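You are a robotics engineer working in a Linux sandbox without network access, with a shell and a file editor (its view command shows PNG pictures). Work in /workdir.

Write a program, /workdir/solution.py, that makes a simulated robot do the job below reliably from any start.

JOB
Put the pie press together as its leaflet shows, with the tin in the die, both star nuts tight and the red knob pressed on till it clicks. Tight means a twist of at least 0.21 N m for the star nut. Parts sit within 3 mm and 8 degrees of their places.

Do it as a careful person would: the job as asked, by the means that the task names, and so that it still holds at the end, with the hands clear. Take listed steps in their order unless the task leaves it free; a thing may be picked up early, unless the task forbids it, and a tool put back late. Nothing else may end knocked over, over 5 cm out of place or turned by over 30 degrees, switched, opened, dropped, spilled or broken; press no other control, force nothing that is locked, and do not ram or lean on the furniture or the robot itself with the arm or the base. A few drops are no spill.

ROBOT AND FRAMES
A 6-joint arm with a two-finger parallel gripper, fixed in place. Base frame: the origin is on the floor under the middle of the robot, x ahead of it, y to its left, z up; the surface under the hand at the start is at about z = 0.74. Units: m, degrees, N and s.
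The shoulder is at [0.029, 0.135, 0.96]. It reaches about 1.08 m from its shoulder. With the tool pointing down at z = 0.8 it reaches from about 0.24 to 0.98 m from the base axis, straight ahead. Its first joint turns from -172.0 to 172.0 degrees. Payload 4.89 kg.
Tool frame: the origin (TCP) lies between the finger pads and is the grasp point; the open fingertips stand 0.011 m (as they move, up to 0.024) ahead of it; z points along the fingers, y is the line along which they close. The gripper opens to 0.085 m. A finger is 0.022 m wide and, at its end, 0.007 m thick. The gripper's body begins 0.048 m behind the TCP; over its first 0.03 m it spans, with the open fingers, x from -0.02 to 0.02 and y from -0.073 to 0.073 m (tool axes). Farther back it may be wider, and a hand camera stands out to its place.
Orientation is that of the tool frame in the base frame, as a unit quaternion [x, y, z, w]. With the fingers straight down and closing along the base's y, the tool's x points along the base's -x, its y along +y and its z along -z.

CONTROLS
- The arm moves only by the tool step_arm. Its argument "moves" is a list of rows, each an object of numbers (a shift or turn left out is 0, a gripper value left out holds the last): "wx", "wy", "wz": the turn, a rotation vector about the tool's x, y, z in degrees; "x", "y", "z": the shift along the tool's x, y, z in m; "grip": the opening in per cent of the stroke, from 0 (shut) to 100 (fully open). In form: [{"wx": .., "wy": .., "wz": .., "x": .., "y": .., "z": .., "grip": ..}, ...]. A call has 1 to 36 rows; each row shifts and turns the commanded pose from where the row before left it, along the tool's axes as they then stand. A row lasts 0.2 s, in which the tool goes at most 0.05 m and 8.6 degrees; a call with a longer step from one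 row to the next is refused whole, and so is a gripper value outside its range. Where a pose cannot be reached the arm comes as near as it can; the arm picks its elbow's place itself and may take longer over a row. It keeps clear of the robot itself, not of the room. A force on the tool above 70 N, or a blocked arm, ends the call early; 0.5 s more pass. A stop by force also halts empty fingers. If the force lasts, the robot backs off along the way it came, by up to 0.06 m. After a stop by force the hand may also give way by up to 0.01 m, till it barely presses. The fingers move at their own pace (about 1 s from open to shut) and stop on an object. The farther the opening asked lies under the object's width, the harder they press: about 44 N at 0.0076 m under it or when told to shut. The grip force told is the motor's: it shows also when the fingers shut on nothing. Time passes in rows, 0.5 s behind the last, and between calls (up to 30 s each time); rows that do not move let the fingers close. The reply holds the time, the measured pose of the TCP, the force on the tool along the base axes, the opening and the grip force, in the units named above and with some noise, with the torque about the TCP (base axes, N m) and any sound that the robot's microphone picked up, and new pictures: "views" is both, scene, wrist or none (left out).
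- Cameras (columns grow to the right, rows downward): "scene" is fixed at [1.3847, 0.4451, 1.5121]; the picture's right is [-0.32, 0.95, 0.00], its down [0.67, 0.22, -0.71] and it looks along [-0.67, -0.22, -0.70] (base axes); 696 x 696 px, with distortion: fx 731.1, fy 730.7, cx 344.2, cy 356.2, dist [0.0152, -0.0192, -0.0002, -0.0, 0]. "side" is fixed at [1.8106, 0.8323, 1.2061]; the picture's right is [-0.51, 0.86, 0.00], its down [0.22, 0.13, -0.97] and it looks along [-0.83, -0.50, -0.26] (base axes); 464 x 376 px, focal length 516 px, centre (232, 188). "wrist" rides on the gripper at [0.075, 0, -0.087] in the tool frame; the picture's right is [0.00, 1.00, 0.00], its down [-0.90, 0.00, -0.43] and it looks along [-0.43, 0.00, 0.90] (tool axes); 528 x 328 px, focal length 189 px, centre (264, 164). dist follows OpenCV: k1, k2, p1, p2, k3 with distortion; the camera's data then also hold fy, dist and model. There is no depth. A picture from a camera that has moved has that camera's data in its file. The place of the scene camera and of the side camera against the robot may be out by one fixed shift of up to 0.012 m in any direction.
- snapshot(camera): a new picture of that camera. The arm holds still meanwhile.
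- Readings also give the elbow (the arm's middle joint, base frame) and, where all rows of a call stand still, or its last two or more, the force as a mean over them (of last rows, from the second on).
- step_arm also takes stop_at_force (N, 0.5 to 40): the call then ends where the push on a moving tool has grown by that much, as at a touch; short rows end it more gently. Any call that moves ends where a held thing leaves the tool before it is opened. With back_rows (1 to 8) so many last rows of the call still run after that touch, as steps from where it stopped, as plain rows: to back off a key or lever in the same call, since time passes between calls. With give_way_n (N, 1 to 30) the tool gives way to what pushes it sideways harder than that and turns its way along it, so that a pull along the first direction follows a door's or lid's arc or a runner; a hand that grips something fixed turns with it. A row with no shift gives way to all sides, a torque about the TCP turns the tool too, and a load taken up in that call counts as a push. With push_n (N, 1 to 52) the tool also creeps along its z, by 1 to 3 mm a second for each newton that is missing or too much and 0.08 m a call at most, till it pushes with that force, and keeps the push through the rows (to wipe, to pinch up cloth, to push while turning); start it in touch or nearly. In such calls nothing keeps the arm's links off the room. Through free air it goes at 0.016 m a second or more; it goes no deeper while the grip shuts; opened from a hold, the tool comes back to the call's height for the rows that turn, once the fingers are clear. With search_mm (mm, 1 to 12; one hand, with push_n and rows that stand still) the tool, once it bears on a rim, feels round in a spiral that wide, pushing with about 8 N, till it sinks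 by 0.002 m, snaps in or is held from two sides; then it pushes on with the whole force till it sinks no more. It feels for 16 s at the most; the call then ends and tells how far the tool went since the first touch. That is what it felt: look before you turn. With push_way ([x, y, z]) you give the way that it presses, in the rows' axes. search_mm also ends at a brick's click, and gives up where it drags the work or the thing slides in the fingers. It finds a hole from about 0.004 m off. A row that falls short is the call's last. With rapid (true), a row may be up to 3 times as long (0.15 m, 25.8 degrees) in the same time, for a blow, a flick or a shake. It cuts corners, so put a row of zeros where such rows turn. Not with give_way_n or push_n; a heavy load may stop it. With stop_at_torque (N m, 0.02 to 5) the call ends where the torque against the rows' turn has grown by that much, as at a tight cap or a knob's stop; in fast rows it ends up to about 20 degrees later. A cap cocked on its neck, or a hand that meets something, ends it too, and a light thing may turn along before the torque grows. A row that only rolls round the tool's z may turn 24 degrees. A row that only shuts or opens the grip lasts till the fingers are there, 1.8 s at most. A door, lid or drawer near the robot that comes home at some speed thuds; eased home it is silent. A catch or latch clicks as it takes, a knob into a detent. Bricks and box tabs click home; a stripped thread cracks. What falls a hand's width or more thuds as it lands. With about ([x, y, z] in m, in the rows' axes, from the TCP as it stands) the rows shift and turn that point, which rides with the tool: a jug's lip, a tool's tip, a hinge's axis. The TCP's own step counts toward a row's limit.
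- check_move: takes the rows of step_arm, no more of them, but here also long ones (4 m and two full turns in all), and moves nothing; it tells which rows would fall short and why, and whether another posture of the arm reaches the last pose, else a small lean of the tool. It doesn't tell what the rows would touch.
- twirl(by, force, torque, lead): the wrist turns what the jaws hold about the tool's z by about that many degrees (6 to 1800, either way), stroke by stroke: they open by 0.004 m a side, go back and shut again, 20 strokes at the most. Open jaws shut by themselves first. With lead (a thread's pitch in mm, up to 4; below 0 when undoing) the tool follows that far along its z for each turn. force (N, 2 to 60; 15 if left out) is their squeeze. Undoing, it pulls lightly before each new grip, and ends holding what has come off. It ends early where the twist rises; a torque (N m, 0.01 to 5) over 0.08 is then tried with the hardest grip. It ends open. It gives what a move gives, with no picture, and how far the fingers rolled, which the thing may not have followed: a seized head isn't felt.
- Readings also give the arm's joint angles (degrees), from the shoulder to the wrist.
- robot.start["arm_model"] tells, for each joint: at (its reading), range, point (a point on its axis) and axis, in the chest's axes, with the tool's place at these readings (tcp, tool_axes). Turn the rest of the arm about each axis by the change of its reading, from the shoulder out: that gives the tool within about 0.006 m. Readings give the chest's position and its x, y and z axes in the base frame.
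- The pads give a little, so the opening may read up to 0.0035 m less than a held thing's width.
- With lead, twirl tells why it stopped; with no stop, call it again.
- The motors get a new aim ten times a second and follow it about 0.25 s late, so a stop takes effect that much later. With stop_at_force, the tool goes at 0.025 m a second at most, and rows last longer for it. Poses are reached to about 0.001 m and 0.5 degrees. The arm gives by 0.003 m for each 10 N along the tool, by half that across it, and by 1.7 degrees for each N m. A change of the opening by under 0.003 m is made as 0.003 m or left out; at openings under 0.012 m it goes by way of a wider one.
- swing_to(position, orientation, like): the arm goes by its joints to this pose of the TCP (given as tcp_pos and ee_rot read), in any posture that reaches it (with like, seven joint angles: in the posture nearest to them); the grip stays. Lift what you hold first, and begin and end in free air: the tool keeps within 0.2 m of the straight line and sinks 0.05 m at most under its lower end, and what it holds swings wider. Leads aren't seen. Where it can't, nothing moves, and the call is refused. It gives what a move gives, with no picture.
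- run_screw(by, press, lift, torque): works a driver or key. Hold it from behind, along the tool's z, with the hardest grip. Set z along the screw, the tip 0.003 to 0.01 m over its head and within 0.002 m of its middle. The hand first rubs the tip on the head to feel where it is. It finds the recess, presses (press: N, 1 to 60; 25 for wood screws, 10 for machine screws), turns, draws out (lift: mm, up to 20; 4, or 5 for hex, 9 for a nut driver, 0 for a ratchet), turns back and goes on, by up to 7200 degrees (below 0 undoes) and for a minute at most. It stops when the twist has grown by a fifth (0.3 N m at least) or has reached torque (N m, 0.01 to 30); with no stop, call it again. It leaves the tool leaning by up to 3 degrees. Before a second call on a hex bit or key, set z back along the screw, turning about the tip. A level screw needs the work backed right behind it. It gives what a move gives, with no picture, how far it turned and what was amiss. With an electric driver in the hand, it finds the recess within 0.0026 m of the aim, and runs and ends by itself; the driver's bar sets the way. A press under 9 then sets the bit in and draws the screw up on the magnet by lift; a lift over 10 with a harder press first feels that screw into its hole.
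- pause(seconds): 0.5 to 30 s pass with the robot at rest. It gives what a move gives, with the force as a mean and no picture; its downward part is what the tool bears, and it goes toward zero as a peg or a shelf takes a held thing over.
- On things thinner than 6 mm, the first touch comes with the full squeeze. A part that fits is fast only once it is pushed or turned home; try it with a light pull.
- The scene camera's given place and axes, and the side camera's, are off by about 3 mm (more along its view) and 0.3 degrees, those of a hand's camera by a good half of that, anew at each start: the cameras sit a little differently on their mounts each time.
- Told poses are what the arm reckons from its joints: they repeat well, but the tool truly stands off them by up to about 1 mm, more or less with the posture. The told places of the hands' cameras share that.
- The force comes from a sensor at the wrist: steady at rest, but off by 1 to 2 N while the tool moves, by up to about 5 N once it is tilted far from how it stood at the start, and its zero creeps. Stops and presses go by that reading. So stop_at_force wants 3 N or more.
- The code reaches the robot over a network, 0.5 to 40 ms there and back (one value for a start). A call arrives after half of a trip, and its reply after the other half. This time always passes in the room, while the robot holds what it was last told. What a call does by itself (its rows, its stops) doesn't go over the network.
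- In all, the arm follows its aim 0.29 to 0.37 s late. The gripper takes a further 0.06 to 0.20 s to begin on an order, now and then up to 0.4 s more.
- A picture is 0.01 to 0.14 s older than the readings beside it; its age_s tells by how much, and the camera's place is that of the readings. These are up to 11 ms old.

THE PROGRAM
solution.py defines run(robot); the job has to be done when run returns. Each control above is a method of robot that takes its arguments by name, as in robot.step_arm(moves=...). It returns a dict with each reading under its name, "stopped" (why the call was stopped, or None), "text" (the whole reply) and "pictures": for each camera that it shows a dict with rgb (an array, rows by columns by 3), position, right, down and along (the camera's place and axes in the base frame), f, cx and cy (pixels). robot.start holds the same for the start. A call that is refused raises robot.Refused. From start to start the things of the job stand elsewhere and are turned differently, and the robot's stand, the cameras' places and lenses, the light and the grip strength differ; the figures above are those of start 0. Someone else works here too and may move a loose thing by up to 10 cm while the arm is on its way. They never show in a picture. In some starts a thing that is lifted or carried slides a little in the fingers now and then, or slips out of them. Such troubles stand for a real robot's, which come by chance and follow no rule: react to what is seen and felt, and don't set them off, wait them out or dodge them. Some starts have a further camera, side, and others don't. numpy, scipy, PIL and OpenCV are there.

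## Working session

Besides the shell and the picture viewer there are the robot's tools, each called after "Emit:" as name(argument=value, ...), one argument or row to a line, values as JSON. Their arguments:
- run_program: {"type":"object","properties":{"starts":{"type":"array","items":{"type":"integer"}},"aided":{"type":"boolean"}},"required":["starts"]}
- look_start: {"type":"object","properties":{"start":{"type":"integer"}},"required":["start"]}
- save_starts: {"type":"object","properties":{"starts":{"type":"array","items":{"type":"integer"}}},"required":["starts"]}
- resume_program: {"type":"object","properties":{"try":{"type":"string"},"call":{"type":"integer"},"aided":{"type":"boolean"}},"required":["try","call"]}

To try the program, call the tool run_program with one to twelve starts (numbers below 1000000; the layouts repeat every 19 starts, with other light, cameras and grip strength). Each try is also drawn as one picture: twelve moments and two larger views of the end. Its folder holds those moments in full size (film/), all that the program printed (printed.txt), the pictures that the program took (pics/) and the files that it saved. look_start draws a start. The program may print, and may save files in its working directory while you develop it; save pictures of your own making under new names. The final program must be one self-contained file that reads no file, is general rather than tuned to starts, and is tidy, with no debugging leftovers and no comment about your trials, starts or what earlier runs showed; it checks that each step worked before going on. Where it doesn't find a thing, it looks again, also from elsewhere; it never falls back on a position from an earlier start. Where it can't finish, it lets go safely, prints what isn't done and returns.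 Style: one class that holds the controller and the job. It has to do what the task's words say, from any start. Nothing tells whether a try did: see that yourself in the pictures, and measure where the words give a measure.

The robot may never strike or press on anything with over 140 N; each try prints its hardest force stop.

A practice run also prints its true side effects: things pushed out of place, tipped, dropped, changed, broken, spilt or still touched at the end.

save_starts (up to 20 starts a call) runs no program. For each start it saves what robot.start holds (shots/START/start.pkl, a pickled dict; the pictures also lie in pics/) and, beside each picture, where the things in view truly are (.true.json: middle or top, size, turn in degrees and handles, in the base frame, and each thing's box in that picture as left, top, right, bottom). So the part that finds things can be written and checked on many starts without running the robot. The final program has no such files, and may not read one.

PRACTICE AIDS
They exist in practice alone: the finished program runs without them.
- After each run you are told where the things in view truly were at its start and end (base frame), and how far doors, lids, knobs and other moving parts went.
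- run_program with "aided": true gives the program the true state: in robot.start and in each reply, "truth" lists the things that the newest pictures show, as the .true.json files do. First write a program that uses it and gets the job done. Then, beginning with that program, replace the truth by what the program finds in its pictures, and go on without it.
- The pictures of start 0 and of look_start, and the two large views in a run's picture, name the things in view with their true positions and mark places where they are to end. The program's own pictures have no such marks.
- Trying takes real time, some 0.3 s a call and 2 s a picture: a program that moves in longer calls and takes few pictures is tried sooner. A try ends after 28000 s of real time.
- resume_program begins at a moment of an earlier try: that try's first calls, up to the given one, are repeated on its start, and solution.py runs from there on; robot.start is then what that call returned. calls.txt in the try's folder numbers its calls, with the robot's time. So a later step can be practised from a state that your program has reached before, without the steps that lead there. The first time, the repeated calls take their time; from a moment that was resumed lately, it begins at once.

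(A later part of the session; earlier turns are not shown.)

```bash
cd /workdir && cat src/f_room*; sed -n 1,250p src/g_job.py
```

```text
# ---------------------------------------------------------------------------- reach and clearance

SHOULDER = np.array([0.06, 0.0, 0.96])
UPPER_ARM, FOREARM, SIDESTEP, WRIST, HAND = 0.425, 0.392, 0.134, 0.1, 0.242
ARM_RADIUS = 0.041
HAND_EXTRAS = np.array([[(56, -22, -125), (102, 22, -78)], [(-56, -36, -160), (102, 36, -110)],
                        [(-56, -36, -160), (40, 36, -78)]]) * MM


def down(position, yaw, lean=0.0):
    """A tool pose with the fingers down. At yaw 0 they close along y, and a lean points them ahead."""
    return standing(*position, yaw) @ pose(turn=(0, 180 - lean, 0))


def heading(tool):
    return np.degrees(np.arctan2(-tool[0, 1], tool[1, 1]))


def bearing(point):
    """The angle of the arm's first joint with its wrist over this point."""
    x, y = point[:2] - SHOULDER[:2]
    return np.degrees(np.arctan2(y, x) - np.arcsin(min(SIDESTEP / np.hypot(x, y), 1)))


def posture(tool):
    """The arm with its tool at this pose: its spare reach, its wrist's roll and the axes of its links."""
    wrist = tool[:3, 3] - HAND * tool[:3, 2]
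    angle = bearing(wrist)
    left = pose(turn=(0, 0, angle))[:3, 1]
    back = unit(np.cross(left, tool[:3, 2]))
    bend = wrist + WRIST * back
    line = bend - SIDESTEP * left - SHOULDER
    length = np.linalg.norm(line)
    along = (length ** 2 + UPPER_ARM ** 2 - FOREARM ** 2) / (2 * length)
    elbow = SHOULDER + unit(line) * along + np.cross(unit(line), left) * np.sqrt(max(UPPER_ARM ** 2 - along ** 2, 0))
    links = [(tool[:3, 3] - 0.15 * tool[:3, 2], wrist), (wrist, bend), (bend, SHOULDER + line - 0.013 * left),
             (SHOULDER + line, elbow)]
    return Record(spare=UPPER_ARM + FOREARM - length, cramped=np.linalg.norm((wrist - SHOULDER)[:2]) < 0.27,
                  bearing=angle, roll=np.degrees(np.arctan2(back @ tool[:3, 1], back @ tool[:3, 0])), links=links)


def within_reach(tool):
    """The pose, drawn in toward the robot as far as is needed to reach it."""
    inward = unit((SHOULDER - tool[:3, 3]) * (1, 1, 0))
    for _ in range(60):
        if posture(tool).spare > 0.008:
            break
        tool = shifted(tool, 0.005 * inward)
    return tool


def between(start, goal, step, turn=8.0):
    """Poses from start to goal, at most step and turn apart, that keep the wrist's roll within its range."""
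    a, b = posture(start), posture(goal)
    swing = wrap(b.bearing - a.bearing) + b.roll - a.roll
    rest = turn_of(inverse(start) @ pose(turn=(0, 0, -swing)) @ goal)
    shift = goal[:3, 3] - start[:3, 3]
    count = int(max(np.linalg.norm(shift) / step, (abs(swing) + np.linalg.norm(rest)) / turn)) + 1
    poses = []
    for share in np.arange(1, count + 1) / count:
        poses.append(pose(turn=(0, 0, swing * share)) @ start @ pose(turn=rest * share))
        poses[-1][:3, 3] = start[:3, 3] + shift * share
    return poses


def bulk(width, load):
    """The whole hand with what it holds, as boxes in the tool frame."""
    return np.concatenate([hand_boxes(width), HAND_EXTRAS] + ([] if load is None else [[load]]))


def lowest(tool, width, load=None):
    return tool[2, 3] + (bulk(width, load) * tool[2, :3]).min(axis=1).sum(axis=1).min()


def clearance(tool, width, points, load=None):
    """How far the hand, the arm and what is held (a box in the tool frame) stay from the points."""
    boxes = bulk(width, load)
    local = apply(inverse(tool), points)
    local = local[np.all((local > boxes.min(axis=(0, 1)) - 0.03) & (local < boxes.max(axis=(0, 1)) + 0.03), axis=1)]
    outside = np.maximum(np.maximum(boxes[:, None, 0] - local, local - boxes[:, None, 1]), 0)
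    gap = np.sqrt((outside ** 2).sum(axis=-1).min(initial=0.03 ** 2))
    high = points[points[:, 2] > tool[2, 3] + 0.04]
    for a, b in posture(tool).links if len(high) else ():
        share = np.clip((high - a) @ (b - a) / ((b - a) @ (b - a)), 0, 1)
        gap = min(gap, np.linalg.norm(high - a - share[:, None] * (b - a), axis=1).min() - ARM_RADIUS)
    return gap


def skin(model):
    """Points spread over a shape's outside."""
    points = [model.edges[::2, :3]]
    for x, (r0, z0), (r1, z1) in (wall for solid in model.solids for wall in solid.walls):
        for share in np.arange(6, z1 - z0, 6) / (z1 - z0):
            points.append((circle(1)[::2] * (r0 + share * (r1 - r0)) + (x, 0, z0 + share * (z1 - z0))) * MM)
    return np.vstack(points)


SKINS = {kind: skin(model) for kind, model in SHAPES.items()}
LEAFLET_FACE = on_leaflet(np.linspace(-210, 210, 36), np.linspace(4, 301, 26))
LEAFLET_ENDS = on_leaflet((-210, 210), np.linspace(4, 301, 26))
LEAFLET_SKIN = np.vstack([LEAFLET_FACE] + [LEAFLET_ENDS + np.outer(0.17 - 0.22 * LEAFLET_ENDS[:, 2] - LEAFLET_ENDS[:, 1],
                                                                   (0, share, 0)) for share in np.arange(1, 9) / 8])


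def unknown_things(views, centre, known):
    """Points on the likely top of whatever covers the table, apart from the known point sets."""
    step = 0.01
    grid = level_grid(centre, 0.55, step, TABLE)
    looks = [colour_at([view], 'wood', grid) for view in views]
    clear = (np.max([share * (weight > 1e-3) for share, weight in looks], axis=0) > 0.6).astype(np.uint8)
    for points in known:
        hull = cv2.convexHull(np.round((points[:, :2] - grid[0, 0, :2]) / step).astype(np.int32))
        cv2.polylines(cv2.fillConvexPoly(clear, hull, 1), [hull], True, 1, 4)
    inland = ndimage.distance_transform_edt(1 - clear) * step
    return (grid + UP * np.minimum(2 * inland, 0.26)[..., None])[(inland > 0.015) & (inland < 0.16)]


def overlap(a, b):
    """Whether two point sets cover the same ground."""
    return cv2.intersectConvexConvex(*(cv2.convexHull(p[:, :2].astype(np.float32) / MM) for p in (a, b)))[0] > 40



# ---------------------------------------------------------------------------- setting parts upright

# In mm: each part's greatest width, and the heights between which it has it.
GIRTHS = {'die': (59.6, 6, 36), 'tin': (48, 12, 20.4), 'plate': (58, 0, 8), 'punch': (43.2, 20, 36),
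          'sleeve': (23.3, 0, 42.7), 'crosshead': (32, 0, 15.6), 'bush': (29.3, 12, 22), 'nut': (31.5, 5, 16),
          'collar': (25.3, 0, 12), 'knob': (39.5, 17, 28)}
LEANS = range(-50, 41, 5)   # beyond these, the camera or the wrist comes too near the table
CANT = 35                   # a flat part on its edge falls over when it is let go at this slant
PLAY = 0.012                # how much wider than a part the fingers open


def pinches(kind, frame):
    """Where a part can be pinched as it lies: the line of closing, its width there, and points for the pads."""
    axis, height = frame[:3, 2], SHAPES[kind].height
    width, low, high = np.array(GIRTHS[kind]) * MM
    if is_long(kind):
        lines = [frame[:3, 1]] if abs(frame[2, 1]) < 0.6 else []
    else:
        lines = [unit(np.cross(axis, UP))] if abs(axis[2]) < 0.97 else circle(1)[:10] @ frame[:3, :3].T
    ways = [(line, width, apply(frame, np.linspace(UP * low, UP * high, 20))) for line in lines]
    if abs(axis[2]) < 0.6 and height < 0.05:
        ways.append((axis, height, middle(kind, frame) + np.linspace(-UP, UP, 20) * width / 2))
    return ways


def releases(kind, hold, tilt, lean):
    """The ways to let go of a part that was taken at this tilt with this lean: (cost, the hand's attitude)."""
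    if is_long(kind) and abs(hold[1, 2]) > 0.7:
        return [(0, down((0, 0, 0), 0) @ pose(turn=(CANT, 0, 0)))] if lean == 0 else []
    ways = []
    for last in LEANS:
        attitude = down((0, 0, 0), 0, last)
        left = tilt_of(attitude @ hold)
        left = min(left, 180 - left) if kind in ('plate', 'crosshead', 'sleeve', 'collar') else left
        strain = (lean ** 2 + last ** 2) / 900
        if left < 16:
            ways.append((strain + 0.2 * left, attitude))
        elif tilt > 120 and abs(left - 90) < 11:
            ways.append((strain + 0.2 * abs(left - 90) + 10, attitude))
        elif last == lean:
            ways.append((strain + 35, attitude))
    return ways


def turning_holds(kind, frame):
    """Ways to turn a part toward upright, or at least to move it: (cost, hold, width, its lie afterwards)."""
    floor = apply(frame, SHAPES[kind].edges[:, :3])[:, 2].min()
    asides, depths = (np.ravel(values) * MM for values in np.meshgrid(np.arange(-10, 11, 2), np.arange(-8, 15)))
    for line, width, band in pinches(kind, frame):
        shifts = np.column_stack([asides, 0 * asides, depths - fingertip(width)])
        for closing, lean in ((sign * line, lean) for sign in (1, -1) for lean in LEANS):
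            tool, downward = pose(band.mean(axis=0)), unit(closing * closing[2] - UP)
            tool[:3, :3] = np.column_stack([np.cross(closing, downward), closing, downward])
            tool = tool @ pose(turn=(0, -lean, 0))
            hold, local = inverse(tool) @ frame, apply(inverse(tool), band) - shifts[:, None]
            on_pads = (np.abs(local[..., 0]) < 0.0105) & (local[..., 2] < fingertip(width) - 0.0015)
            contact = np.minimum(on_pads.mean(axis=1) * np.linalg.norm(band[-1] - band[0]), 0.016)
            for cost, attitude in releases(kind, hold, tilt_of(frame), lean):
                lie = lying(kind, turn_of(attitude @ hold))
                room = np.min([lowest(end, width + play) + shifts @ end[2, :3] for play in (0, PLAY)
                               for end in (shifted(tool, -UP * floor), lie @ inverse(hold))], axis=0)
                merit = np.where(room > 0.0015, contact - 0.1 * np.abs(asides) + 0.05 * np.minimum(room, 0.004), 0)
                best = merit.argmax()
                if merit[best] > 0.002:
                    yield cost + 8 - 500 * contact[best], pose(-shifts[best]) @ hold, width, lie


# ---------------------------------------------------------------------------- the job

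# In mm: the width across the fingers, how far their tips reach below the part's top, and the height of its
# underside above the table where it enters the press, where it comes to rest, and where it is home.
PARTS = {kind: Record(width=width * MM, depth=depth * MM, mouth=mouth * MM, rest=rest * MM, home=home * MM)
         for kind, width, depth, mouth, rest, home in [
             ('die', 60, 15, 25, 19, 19), ('tin', 50.5, 5, 55, 33.7, 33.7), ('plate', 58, 6.5, 140, 54.8, 54.8),
             ('punch', 12, 50, 63, 34.7, 34.7), ('sleeve', 23.3, 20, 140, 62.8, 62.8),
             ('crosshead', 32, 13, 140, 106.2, 106.2), ('bush', 29.3, 8.5, 159, 110.2, 110.2),
             ('nut', 31.5, 10, 140, 129.3, 122.2), ('collar', 25.3, 10, 159, 132.2, 132.2),
             ('knob', 39.5, 20, 159, 147.7, 146.7)]}
# The leaflet's steps: a part, and its place along the line of the posts (mm).
STEPS = [('die', 0), ('tin', 0), ('plate', 0), ('punch', 0), ('sleeve', POST), ('sleeve', -POST), ('crosshead', 0),
         ('bush', 0), ('nut', POST), ('nut', -POST), ('collar', 0), ('knob', 0)]

HIGH = TABLE + 0.31     # at this height the hand is above everything on the table
PRESS_TOP = 0.159       # above the table
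PLATE_REST = 0.012      # the height of the bars on which the plate is laid out
LEDGES = (0, 0.012, 0.02, 0.034, 0.055, 0.063, 0.071, 0.106, 0.122)   # heights at which a fallen part may lie
HOVER = 0.06            # the hand looks at a part from this far above its grip
SQUEEZE = 0.006         # how much narrower than a part the fingers are told to shut
PITCH = 0.00125         # of the posts' thread
ROLL = 162              # how far the wrist may roll to either side
TWIST = 0.33            # N m, to which the nuts are tightened


class PiePress:
    """Drives the robot through the leaflet's steps.

    A loose part's pose is in the base frame, a fitted part's in the frame of the press. A held part has a hold,
    which is its pose in the tool frame.
    """

    def __init__(self, robot):
        self.robot = robot
        self.mount = CAMERA_MOUNT
        self.base = self.leaflet = self.held = self.bench = None
        self.loose, self.fitted, self.bumps = [], [], []
        self.unknown = np.zeros((0, 3))
        self.tight = self.clicked = False
        self.read(robot.start)
        self.aim = self.tool

    # ------------------------------------------------------------------------ moving

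    def read(self, reply):
        self.reading = reply
        self.tool = pose(reply['tcp_pos'], Rotation.from_quat(reply['ee_rot']).as_rotvec(degrees=True))
        self.width = reply['grip_width']
        if self.held and reply['grip_force'] < 4 and self.width < self.held.width - 0.003:
            self.held = None
        sounds = ' '.join(line for line in reply['text'].splitlines() if line.startswith('heard'))
        self.clicked |= 'snap' in sounds or 'click' in sounds
        return reply

    def follow(self, poses, opening=None, **options):
        """Runs through the poses from the present aim. Returns whether it got through without a stop."""
        for first in range(0, len(poses), 36):
            rows = []
            for goal in poses[first:first + 36]:
                step, self.aim = inverse(self.aim) @ goal, goal
                rows.append({key: round(float(value), 7) for key, value in zip(
                    ('x', 'y', 'z', 'wx', 'wy', 'wz'), (*step[:3, 3], *turn_of(step)))})
            if opening is not None:
                rows[0]['grip'] = per_cent(opening)
            if self.read(self.robot.step_arm(moves=rows, **options))['stopped']:
                return False
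        return True

    def glide(self, poses, opening=None):
        """A move through free air, after which the aim is checked against the measured pose."""
        done = self.follow(poses, opening)
        miss = inverse(self.aim) @ self.tool
        trust = 0.3 if done and np.linalg.norm(miss[:3, 3]) < 0.002 and np.linalg.norm(turn_of(miss)) < 1 else 1
        self.aim = self.aim @ pose(miss[:3, 3] * trust, turn_of(miss) * trust)
        return done

    def move(self, goal, step=0.02):
        return self.glide(between(self.aim, goal, step))

    def rise(self, height):
        return self.move(within_reach(shifted(self.aim, UP * height)), 0.01)

    def descent(self, level, step):
        return between(self.aim, shifted(self.aim, UP * (level - self.aim[2, 3])), step)

    def lower(self, level, step):
        """Sinks till the TCP is at this level. Returns whether a touch stopped it first."""
        if self.follow(self.descent(level, step), stop_at_force=5):
            return False
        self.aim = shifted(self.aim, UP * (self.tool[2, 3] - self.aim[2, 3]))
        return True

    def ease_down(self, level):
        """Sinks to a level in short goes, giving way to the sides, as long as nothing bears against it."""
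        free = self.reading['ft_force'][2]
        for stage in np.linspace(self.aim[2, 3], level, int((self.aim[2, 3] - level) / 0.012) + 2)[1:]:
            done = self.follow(self.descent(stage, 0.0015), give_way_n=2)
            self.aim = self.tool
            if not done or self.reading['ft_force'][2] > free + 6:
                break

    def push(self, force, **options):
        """Bears straight down with a force, from a touch."""
        way = [float(value) for value in -self.aim[2, :3]]
        self.read(self.robot.step_arm(moves=[{}] * 5, push_n=force, push_way=way, **options))
        self.aim = shifted(self.aim, self.tool[:3, 3] - self.aim[:3, 3])

    def roll(self, angle, pace=23.0, lead=0.0, **options):
        """Turns about the tool's axis, following a lead. Returns how far it went, and whether it was stopped."""
        start, before = self.aim, posture(self.tool).roll
        shares = np.linspace(0, angle, int(abs(angle) / pace) + 2)[1:]
        if self.follow([start @ pose((0, 0, lead * a / 360), (0, 0, a)) for a in shares], **options):
            return angle, False
        angle = before - posture(self.tool).roll
        self.aim = start @ pose((0, 0, lead * angle / 360), (0, 0, angle))
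        return angle, True

    def grip(self, opening):
        self.read(self.robot.step_arm(moves=[dict(grip=per_cent(opening))]))

    def clamp(self, width, squeeze=SQUEEZE):
        """Shuts the fingers on something of this width. Returns whether they met it."""
        self.grip(width - squeeze)
        return abs(self.width - width) < 0.0035 and self.reading['grip_force'] > 4

    def standing_things(self, without=None):
        """The kinds and poses of the press and of the parts that are not in the hand."""
        things = [('base', self.base)] if self.base is not None else []
        things += [(part.kind, self.base @ part.pose) for part in self.fitted if part is not without]
        return things + [(part.kind, part.pose) for part in self.loose if part is not without]

    def obstacles(self, without=None):
        """Point sets on all that the hand has to keep clear of."""
        points = [apply(frame, SKINS[kind]) for kind, frame in self.standing_things(without)]
        return points + self.bumps + ([apply(self.leaflet, LEAFLET_SKIN)] if self.leaflet is not None else [])

    def overstep(self, tool):
        """How far the arm would reach into the space behind the leaflet, which stands with its back to the wall."""
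        if self.leaflet is None:
            return 0.0
        return max(apply(inverse(self.leaflet), np.vstack(posture(tool).links[:3]))[:, 1].max() - 0.125, 0.0)

    def travel(self, goal, opening=None):
        """Goes up, across and down to a pose, no higher than it takes to clear everything."""
        points = np.vstack(self.obstacles() + [np.zeros((1, 3))])
        width, load = max(self.width, opening or 0), None
        if self.held:
            outline = apply(self.held.hold, SKINS[self.held.kind])
            load = (outline.min(axis=0), outline.max(axis=0) + (0, 0, PARTS[self.held.kind].depth))
        start = max(self.aim[2, 3], goal[2, 3])
        for height in np.arange(start, max(start, HIGH + (0.15 if self.held else 0.03)) + 0.01, 0.02):
            up, over = (within_reach(shifted(end, UP * (height - end[2, 3]))) for end in (self.aim, goal))
            if all(lowest(way, width, load) > TABLE + 0.035 and clearance(way, width, points, load) > 0.016
                   for way in [up] + between(up, over, 0.02)):
                break
        rising, onward = between(self.aim, up, 0.025), between(up, over, 0.035) + between(over, goal, 0.025)
        if width > self.width + 0.003 and height > self.aim[2, 3] + 0.005:
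            return self.glide(rising) and self.glide(onward, opening)
        return self.glide(rising + onward, opening)

    # ------------------------------------------------------------------------ finding the work

    def look(self):
        self.read(self.robot.step_arm(moves=[{}], views='wrist'))
        view = make_view(self.reading['pictures']['wrist'], width=self.width)
        view.tool = view.camera @ inverse(CAMERA_MOUNT)
        view.tool[:3, 3] = self.tool[:3, 3]
        view.camera = view.tool @ self.mount
        return view

    def look_over(self, point, height, turn=0, lean=0):
        """A view with the open hand at a height above the table over a point, or as far above that as is safe."""
        tool = within_reach(down((*point[:2], TABLE + height), bearing(point) + turn, lean))
        while self.overstep(tool):
            tool = within_reach(shifted(tool, -0.01 * self.leaflet[:3, 1]))
        points = np.vstack(self.obstacles() + [self.unknown])
        while tool[2, 3] < HIGH and clearance(tool, STROKE, points) < 0.018:
            tool = within_reach(shifted(tool, UP * 0.02))
        self.travel(tool, STROKE)
        return self.look()

    def look_round(self, point, height):
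        return [self.look_over(point, height, turn, 10) for turn in (-120, 0, 120)]

    def covers(self, without=None):
        """The shapes near the hand that may hide something."""
        return [(SHAPES[kind], frame) for kind, frame in self.standing_things(without) if apart(frame, self.tool) < 0.2]

    def find_press(self):
        """Finds the press in the scene, or else from round the hand. Returns views from high above it."""
        here, rough = self.tool[:3, 3], [make_view(self.robot.start['pictures']['scene'])]
        for _ in range(3):
            guess = find_base(rough, here, 0.6)
            if guess is not None:
                spot, outward = guess[:3, 3], unit((guess[:3, 3] - SHOULDER) * (1, 1, 0))
                views = [self.look_over(spot + along * outward, HIGH - TABLE) for along in (-0.2, 0, 0.2)]
                self.base = find_base(views, spot, 0.35)
                if self.base is not None:
                    return views
            rough = [self.look_over(here, HIGH - TABLE, turn) for turn in (0, 120, -120)]
        raise RuntimeError('the press was not found')

    def survey(self):
        """Finds the press and the leaflet, calibrates the wrist camera on the press, and finds the parts."""
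        views = self.find_press()
        centre = self.base[:3, 3]
        self.leaflet = find_leaflet(views, centre)
        views += [self.look_over(centre, 0.175, turn, lean)
                  for turn, lean in ((0, 25), (70, 0), (140, 0), (0, -22), (-70, 0), (-140, 0))]
        self.calibrate(views)
        self.take_stock(views)
        bars = [apply(part.pose, SKINS['plate']) - UP * PLATE_REST for part in self.loose if part.kind == 'plate']
        self.unknown = np.vstack([unknown_things(views, centre, self.obstacles())] + bars)
        for kind in self.missing():
            self.search(kind)
        self.bench = [part.pose[:2, 3] for part in self.loose] + list(apply(self.base, SKINS['base'])[::50, :2])

    def calibrate(self, views):
        """Fits the place of the press and the seat of the wrist camera together."""
        def place(x, view):
            return inverse(view.tool @ CAMERA_MOUNT @ pose(x[4:7], x[7:])) @ self.base @ standing(*x[:4])
        x, share, _ = fit(SHAPES['base'], views, place, [0.005, 0.005, 0.0003, 2] + [0.003] * 3 + [0.25] * 3,
                          (5, 3, 2, 1.5, 1.5))
        if share < 0.5:
            raise RuntimeError('the press could not be measured')
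        self.base, self.mount = self.base @ standing(*x[:4]), CAMERA_MOUNT @ pose(x[4:7], x[7:])
        for view in views:
            view.camera = view.tool @ self.mount

    def measure_press(self, views):
        """The pose of the press as the views show it near its known pose, and the share of its edges confirmed."""
        covers = [(SHAPES[part.kind], self.base @ part.pose) for part in self.fitted]
        covers += [(SHAPES[self.held.kind], self.tool @ self.held.hold)] if self.held else []

        def place(x, view):
            return inverse(view.camera) @ self.base @ standing(x[0], x[1], 0, x[2])
        x, share, _ = fit(SHAPES['base'], views, place, (0.003, 0.003, 2), covers=covers)
        return self.base @ standing(x[0], x[1], 0, x[2]), share

    def check_press(self):
        """Looks whether the press has been moved, and notes where it now stands."""
        views = self.look_round(self.base[:3, 3], 0.25)
        if self.measure_press(views)[1] < 0.5:
            found = find_base(views, self.base[:3, 3], 0.15)
            if found is not None:
                self.base = standing(*found[:2, 3], self.base[2, 3],
                                     yaw_of(self.base) + wrap(yaw_of(found) - yaw_of(self.base), 180))
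        frame, share = self.measure_press(views + self.look_round(self.base[:3, 3], 0.175))
        if share < 0.4:
```

```bash
cd /workdir && sed -n 250,650p src/g_job.py
```

```text
        if share < 0.4:
            raise RuntimeError('the press is no longer where it stood')
        if apart(frame, self.base) > 0.0007 or abs(yaw_of(inverse(self.base) @ frame)) > 0.4:
            self.base = frame

    def missing(self):
        kinds = [kind for kind, _ in STEPS]
        for part in self.loose:
            kinds.remove(part.kind)
        return kinds

    def take_stock(self, views):
        """Notes the parts that stand on the table in the views, the clearest first."""
        found = [(merit, kind, frame) for kind in PARTS for merit, frame in candidates(
            kind, views, self.base[:3, 3], 0.55, self.base[2, 3] + (PLATE_REST if kind == 'plate' else 0))]
        for merit, kind, frame in sorted(found, key=lambda item: -item[0]):
            if merit > 0.42 and kind in self.missing() and not any(
                    overlap(apply(frame, SKINS[kind]), points) for points in self.obstacles()):
                self.loose.append(Record(kind=kind, pose=frame, doubted=False))

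    def is_known(self, kind, frame):
        """Whether what seems to be a part at this pose is in fact a part that is known."""
        return any(np.linalg.norm(middle(kind, frame) - middle(*thing)) < 0.012 for thing in self.standing_things()[1:])

    def is_open(self, spot):
        """Whether the hand can get to a spot on the table."""
        tool = down(spot + UP * HOVER, bearing(spot), 30)
        return posture(tool).spare > 0 and not posture(tool).cramped and not self.overstep(tool)

    def likely_spots(self, kind):
        """Looks round the hand, then round the press, and yields where a part may lie: a spot and a radius."""
        centre, views, tried = self.base[:3, 3], [], []
        looks = [(self.tool[:3, 3], 0.2, turn, 0) for turn in (0, 120, -120)]
        looks += [(centre + 0.25 * pose(turn=(0, 0, bearing(centre) + turn))[:3, 0], 0.2, 0, 0 if turn else 20)
                  for turn in (-60, 0, 60, 120, 180, -120)]
        for look, least in zip(looks, (0.55, 0.5, 0.4, 0.4, 0.4, 0.4, 0.35, 0.3, 0.22)):
            views.append(self.look_over(*look))
            found = [item for tilt in LIES[kind] for item in candidates(kind, views, centre, 0.6, centre[2], tilt)]
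            for merit, frame in sorted(found, key=lambda item: -item[0]):
                if (merit > least and self.is_open(frame[:3, 3]) and not self.is_known(kind, frame)
                        and all(apart(frame, other) > 0.025 for other in tried)):
                    tried.append(frame)
                    yield middle(kind, frame), 0.04
            if len(views) == 3:
                yield centre, 0.12
        for along in (-POST, 0, POST):
            yield apply(self.base, (along * MM, 0, 0)), 0.06

    def examine(self, kind, spot, radius):
        """Looks closely at a spot from three sides, and yields how well a part shows at poses there, level by level."""
        size = np.ptp(SHAPES[kind].edges[:, :3], axis=0).max()
        views, covers = self.look_round(spot, max(0.055 + 0.8 * size, 1.5 * radius)), self.covers()
        for level in self.base[2, 3] + np.array(LEDGES):
            found = [identify(kind, views, guess, covers) for tilt in LIES[kind]
                     for merit, guess in candidates(kind, views, spot, radius, level, tilt, 2, covers=covers)
                     if merit > 0.1]
            yield [(share, frame) for share, frame in found if not self.is_known(kind, frame)
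                   and apply(frame, SKINS[kind])[:, 2].min() > self.base[2, 3] - 0.0025]

    def search(self, kind):
        """Finds a part that is not where it was, on the table or on the press. Returns it, or None."""
        share, frame = 0.42, None
        for found in (found for spot in self.likely_spots(kind) for found in self.examine(kind, *spot)):
            share, frame = max([(share, frame)] + found, key=lambda item: item[0])
            if share > 0.54:
                break
        if frame is None:
            return None
        self.loose.append(Record(kind=kind, pose=settled(kind, frame, self.base[2, 3]), doubted=False))
        return self.loose[-1]

    # ------------------------------------------------------------------------ planning

    def cost(self, tool, width, points):
        """How unwelcome a pose and the straight way up from it are; infinite where they can't be had."""
        arm = posture(tool)
        spare = min(arm.spare, posture(shifted(tool, UP * HOVER)).spare)
        if spare < 0.008 or arm.cramped or abs(arm.roll) > ROLL or self.overstep(tool):
            return np.inf
        gap = min(clearance(shifted(tool, UP * height), width, points) for height in (0, 0.02, HOVER))
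        if gap < 0.001:
            return np.inf
        return (40 * max(1 - gap / 0.016, 0) ** 2 + 6 * max(1 - spare / 0.025, 0) + abs(arm.roll) / 90
                + 4 * (1 - max(clearance(tool, width, self.unknown), 0) / 0.03))

    def plan_release(self, part, hold, place):
        """The cost of the best way to bring a part to its place, and its pose on the press for that."""
        points = np.vstack(self.obstacles(part))
        frames = [place @ pose(turn=(0, 0, yaw)) for yaw in range(0, 360, 180 if is_long(part.kind) else 15)]
        above = UP * (0.015 if part.kind == 'tin' else 0)
        costs = [self.cost(shifted(self.base @ frame, above) @ inverse(hold), PARTS[part.kind].width + PLAY, points)
                 for frame in frames]
        return min(costs), frames[int(np.argmin(costs))]

    def plan_grasp(self, part, place):
        """The best hold in which a part can go straight to its place, or None."""
        facts, top, long = PARTS[part.kind], SHAPES[part.kind].height, is_long(part.kind)
        if tilt_of(part.pose) > (25 if long else 1):
            return None
        points, best, chosen = np.vstack(self.obstacles(part)), np.inf, None
        for lean in (0, 5, -5, 10, -10, 15, -15, 20, 25, 30, 35, 40):
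            depth = min(facts.depth, top - 0.0015 - 0.011 * np.sin(np.radians(abs(lean))))
            for aside in (0, 0.009, -0.009, 0.018, -0.018) if long else (0,):
                tool = down((aside, 0, top - depth), 0, lean) @ pose((0, 0, -fingertip(facts.width)))
                cost = (1 + long) * (abs(lean) / 3 + (lean != 0)) + abs(aside) * 500
                if cost < best:
                    cost += self.plan_release(part, inverse(tool), place)[0]
                for yaw in range(0, 360, 180 if long else 15) if cost < best else ():
                    turned = pose(turn=(0, 0, yaw)) @ tool
                    total = cost + self.cost(part.pose @ turned, facts.width + PLAY, points)
                    if total < best:
                        best, chosen = total, inverse(turned)
        return chosen

    def free_spots(self, points):
        """The roomiest spots between these points, on the part of the table where the parts were laid out."""
        grid = level_grid(self.base[:3, 3], 0.4, 0.02, self.base[2, 3])
        some = np.vstack([points, self.unknown])[::4]
        room = (np.linalg.norm(grid[:, :, None, :2] - some[:, :2], axis=-1) - 0.2 * (some[:, 2] - TABLE)).min(axis=-1)
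        return [grid[peak] for peak in peaks(room * (spatial.Delaunay(self.bench).find_simplex(grid[..., :2]) >= 0),
                                             8, 3, 0.015)]

    def plan_setting_down(self, kind, hold, width, lie, points):
        """The cost of the best free spot for a held part that is to lie so, and its pose there."""
        ground, best, chosen = spatial.cKDTree(np.vstack([points, self.unknown])[:, :2]), np.inf, None
        for frame in (standing(*spot, yaw) @ lie for spot in self.free_spots(points) for yaw in range(0, 360, 30)):
            gap = ground.query(apply(frame, SKINS[kind])[:, :2])[0].min()
            cost = 150 * max(0.06 - gap, 0)
            if gap > 0.008 and cost < best:
                cost += self.cost(frame @ inverse(hold), width + PLAY, points)
                if 70 < tilt_of(frame) < 110 and not is_long(kind):
                    toward_top = np.degrees(np.arctan2(frame[1, 2], frame[0, 2]))
                    cost += min(self.cost(down(middle(kind, frame) + UP * 0.01, toward_top, -45), STROKE, points), 20)
                if cost < best:
                    best, chosen = cost, frame
        return best, chosen

    def plan_turn(self, part):
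        """A hold and a width for a part as it lies, and the hand's pose that sets it down nearer to upright."""
        points, own = np.vstack(self.obstacles(part)), apply(part.pose, SKINS[part.kind])
        ways = []
        for cost, hold, width, lie in turning_holds(part.kind, part.pose):
            tool = part.pose @ inverse(hold)
            if min(clearance(shifted(tool, UP * height), width + PLAY, own) for height in (0, 0.015, 0.03)) > 0.002:
                ways.append((cost + self.cost(tool, width + PLAY, points), hold, width, lie))
        best, chosen = np.inf, None
        for cost, hold, width, lie in sorted(ways, key=lambda way: way[0])[:24]:
            if cost < best - 5:
                more, frame = self.plan_setting_down(part.kind, hold, width, lie, points)
                if cost + more < best:
                    best, chosen = cost + more, (hold, width, frame @ inverse(hold))
        if chosen is None:
            raise RuntimeError(f'the {part.kind} lies where the hand cannot take it')
        return chosen

    # ------------------------------------------------------------------------ picking and putting down

    def confirm(self, part, view):
        """Whether a part that is about to be taken is where it was; if so, its pose is measured anew."""
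        frame, share, count = refine(part.kind, [view], [part.pose], 0.004, self.covers(part))
        if share < 0.4 or count < 15:
            return False
        if part.kind == 'nut':  # the hand need not follow the turn of its lobes
            part.hold = part.hold @ pose(turn=turn_of(inverse(part.pose) @ frame) * UP)
        part.pose = frame
        return True

    def pick(self, part, hold, width):
        """Takes a loose part up. Returns whether it is in the hand; if not, it counts as missing."""
        part.hold, part.width = hold, width
        arrived = self.travel(shifted(part.pose @ inverse(hold), UP * HOVER), width + PLAY)
        if arrived and self.confirm(part, self.look()):
            goal = part.pose @ inverse(part.hold)
            self.move(shifted(goal, UP * (HOVER - 0.008)))
            if self.lower(goal[2, 3], 0.004) and self.tool[2, 3] > goal[2, 3] + 0.0015:
                tips = [(0, side * (self.width / 2 + 0.004), fingertip(self.width)) for side in (1, -1)]
                self.bumps.append(apply(self.tool, tips))
            elif self.confirm(part, self.look()):
                if self.clamp(width) and self.confirm(part, view := self.look()):
                    part.hold = shifted(part.hold, (inverse(view.tool) @ part.pose - part.hold)[:3, 3] * (1, 0, 1))
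                    part.first_view, self.held, self.bumps = view, part, []
                else:
                    self.grip(width + PLAY)
            self.rise(goal[2, 3] + HOVER - self.aim[2, 3])
        self.loose = [other for other in self.loose if other is not part]
        return self.held is not None

    def follow_slide(self, view):
        """Notes how far the held part has slid down in the fingers. Returns whether it still shows as it was held."""
        part = self.held

        def place(x, _):
            return inverse(self.mount) @ part.hold @ pose(-UP * x[0])
        ((before,), clear, _), ((now,), share, _) = (fit(SHAPES[part.kind], [some], place, (0.003,))
                                                     for some in (part.first_view, view))
        if share > 0.7 * clear and now - before > 0.0015:
            part.hold = part.hold @ pose(-UP * (now - before))
        return share > 0.7 * clear

    def let_go(self):
        width, self.held = self.held.width, None
        self.grip(width + PLAY)

    def set_down(self, goal):
        """Sets the held part down by feel, with the hand near this pose."""
        self.travel(shifted(goal, UP * (0.02 + PARTS[self.held.kind].depth)))
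        if self.held:
            self.lower(goal[2, 3] - 0.008, 0.0015)
        if self.held:
            self.let_go()
            self.move(self.aim @ pose((0, 0, -0.015)), 0.005)
            self.rise(HOVER - 0.015)

    def turn_part(self, part):
        """Moves a part to a free spot, and as near to upright as one turn of the hand gets it."""
        hold, width, goal = self.plan_turn(part)
        if self.pick(part, hold, width):
            self.set_down(goal)

    # ------------------------------------------------------------------------ fitting

    def insert(self, place):
        """Brings the held part to its place, and lets it go if it comes to rest there. Returns the place as felt."""
        part, facts = self.held, PARTS[self.held.kind]
        frame = self.plan_release(part, part.hold, place)[1]
        above = max(facts.mouth + facts.depth, PRESS_TOP) + 0.012 - facts.rest
        arrived, view = self.travel(shifted(self.base @ frame @ inverse(part.hold), UP * above)), self.look()
        if not (arrived and self.held):
            return frame
        if not (self.follow_slide(view) and self.measure_press([view])[1] > 0.45 or part.doubted):
            part.doubted = True
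            return frame
        goal = self.base @ frame @ inverse(part.hold)
        mouth = goal[2, 3] + facts.mouth - facts.rest
        tips = apply(goal, [(x, 0, fingertip(facts.width)) for x in (-0.011, 0.011)])[:, 2].min()
        end = goal[2, 3] + (self.base[2, 3] + facts.mouth - tips if part.kind == 'tin' else 0)
        self.move(shifted(goal, UP * (above - 0.005)), 0.005)
        if not self.lower(mouth + 0.004, 0.004):
            self.feel_in(end, mouth)
        if self.held and self.tool[2, 3] < end + 0.0025:
            frame = shifted(frame, (inverse(self.base) @ self.tool @ part.hold - frame)[:3, 3] * (1, 1, 0))
            self.let_go()
        self.rise(goal[2, 3] + above - self.aim[2, 3] if self.held else 0.05)
        return frame

    def feel_in(self, end, mouth):
        """Sinks the held part into its place. A long one is let slide on the posts, a round one feels for its hole."""
        if is_long(self.held.kind):
            if not self.lower(mouth - 0.008, 0.0015):
                self.ease_down(end + 0.005)
                self.lower(end - 0.005, 0.0015)
            return
        for _ in range(4):
            self.lower(end - 0.005, 0.0015)
            if not self.held or self.tool[2, 3] < end + 0.0025:
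                return
            self.push(8, search_mm=3.5)

    def shows_in_place(self, part, views):
        frame, covers, trials = self.base @ part.pose, self.covers(part), []
        for yaw in range(0, 60, 10) if part.kind == 'nut' else (0,):
            def place(x, view, yaw=yaw):
                return inverse(view.camera) @ frame @ standing(x[1], x[2], x[0], yaw + x[3])
            x, share, _ = fit(SHAPES[part.kind], views, place, (0.003, 0.0004, 0.0004, 3), covers=covers)
            trials.append((share, x[0]))
        share, height = max(trials)
        return share > 0.5 and height < 0.003

    def sits(self, part):
        """Whether a part shows at its pose on the press, from where the hand is or else from three sides."""
        top = apply(self.base @ part.pose, UP * SHAPES[part.kind].height)
        return (self.shows_in_place(part, [self.look()])
                or self.shows_in_place(part, self.look_round(top, top[2] - TABLE + 0.055)))

    def fit_part(self, kind, along):
        """Brings a part to its place, from wherever it is and however it lies."""
        place, press_in_doubt = standing(along * MM, 0, PARTS[kind].rest), False
        for _ in range(12):
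            part = next((part for part in self.loose if part.kind == kind), None) or self.search(kind)
            if part is None:
                raise RuntimeError(f'the {kind} was not found')
            if press_in_doubt:
                self.check_press()
            hold, press_in_doubt = self.plan_grasp(part, place), False
            if hold is None:
                self.turn_part(part)
            elif self.pick(part, hold, PARTS[kind].width):
                placed, press_in_doubt = Record(kind=kind, pose=self.insert(place)), True
                if self.held:
                    self.set_down(part.pose @ inverse(part.hold))
                    self.loose.append(part)
                elif apart(self.tool, self.base @ place) < 0.05 and self.sits(placed):
                    self.fitted.append(placed)
                    return
        raise RuntimeError(f'the {kind} would not go into its place')

    # ------------------------------------------------------------------------ nuts and knob

    def take_nut(self, nut):
        """Brings the open hand round a nut on its post, with the wrist wound back."""
        facts = PARTS['nut']
        for checked in (False, True):
            tips = (self.base @ nut.pose)[:3, 3] + UP * (SHAPES['nut'].height - facts.depth)
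            goal = down(tips + UP * fingertip(facts.width), bearing(tips) + ROLL)
            self.travel(shifted(goal, UP * 0.04), facts.width + PLAY)
            if checked or self.shows_in_place(nut, [self.look()]):
                self.move(shifted(goal, UP * 0.03))
                if not self.lower(goal[2, 3], 0.004):
                    return
                self.rise(0.04)
            self.check_press()
        raise RuntimeError('the hand does not fit round a nut')

    def screw(self, nut, most, pace, twist, squeeze):
        """Turns a nut down stroke by stroke till it resists with a twist. Returns its turn, and whether it did."""
        facts, turned, resists = PARTS['nut'], 0.0, False
        self.take_nut(nut)
        while turned < most and not resists:
            self.roll(posture(self.aim).roll - ROLL)
            limit = self.reading['moment'][2] + twist
            if not self.clamp(facts.width, squeeze):
                raise RuntimeError('a nut is not on its post')
            while turned < most and not resists and (room := posture(self.aim).roll + ROLL) > 1:
                angle, resists = self.roll(min(most - turned + 0.1, room, 35 * pace), pace, PITCH,
                                           stop_at_torque=max(limit - self.reading['moment'][2], 0.05))
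                turned += angle
            self.grip(facts.width + 0.009)
        nut.pose[2, 3] = max(nut.pose[2, 3] - PITCH * turned / 360, facts.home)
        self.rise(0.04)
        return turned, resists

    def tighten_nuts(self):
        """Runs both nuts down to the crosshead, then tightens them by turns till neither gives any more."""
        nuts, facts, firm = [part for part in self.fitted if part.kind == 'nut'], PARTS['nut'], 0
        for nut in nuts[::-1]:
            self.screw(nut, (facts.rest - facts.home - 0.0004) / PITCH * 360, 23, 0.15, 0.004)
        for nut in nuts * 5:
            turned, resists = self.screw(nut, 1000, 4, TWIST, 0.009)
            firm = firm + 1 if resists and turned < 20 else 0
            if firm == 2:
                break
        else:
            raise RuntimeError('the nuts do not stay tight')
        if any(nut.pose[2, 3] > facts.home + 0.0025 for nut in nuts):
            raise RuntimeError('a nut binds before it is down')
        self.tight = True

    def press_knob(self, knob):
        """Presses the knob with the shut fingertips, harder each time, till it clicks."""
        top = (self.base @ knob.pose)[:3, 3] + UP * (SHAPES['knob'].height + fingertip(0))
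        goal = down(top, heading(self.aim))
        self.grip(0)
        self.travel(shifted(goal, UP * 0.02))
        self.move(shifted(goal, UP * 0.008))
        self.lower(goal[2, 3] - 0.006, 0.001)
        for force in (20, 35, 45, 52, 52):
            if not self.clicked:
                self.push(force)
        if not self.clicked:
            raise RuntimeError('the knob did not click')

    # ------------------------------------------------------------------------ the whole job

    def assemble(self):
        self.survey()
        for kind, along in STEPS:
            self.clicked = False
            self.fit_part(kind, along)
            if kind == 'nut' and along < 0:
                self.tighten_nuts()
        self.press_knob(self.fitted[-1])

    def withdraw(self):
        """Puts down whatever is in the hand, and takes the hand clear of the work."""
        if self.held:
            self.set_down(self.held.pose @ inverse(self.held.hold))
        elif self.reading['grip_force'] > 4 and self.width > 0.004:
            self.grip(self.width + PLAY)
        self.rise(max(HIGH - self.aim[2, 3], 0.01))

    def run(self):
        try:
            self.assemble()
            print('The pie press is put together.')
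        except (RuntimeError, self.robot.Refused) as trouble:
            undone = [f'fit the {kind}' for kind, _ in STEPS[len(self.fitted):]]
            undone += ['tighten the nuts'] * (not self.tight) + ['press the knob home']
            print(f'Stopped: {trouble}. Not done: {", ".join(undone)}.')
            self.aim = self.tool
        self.withdraw()


def run(robot):
    PiePress(robot).run()
```

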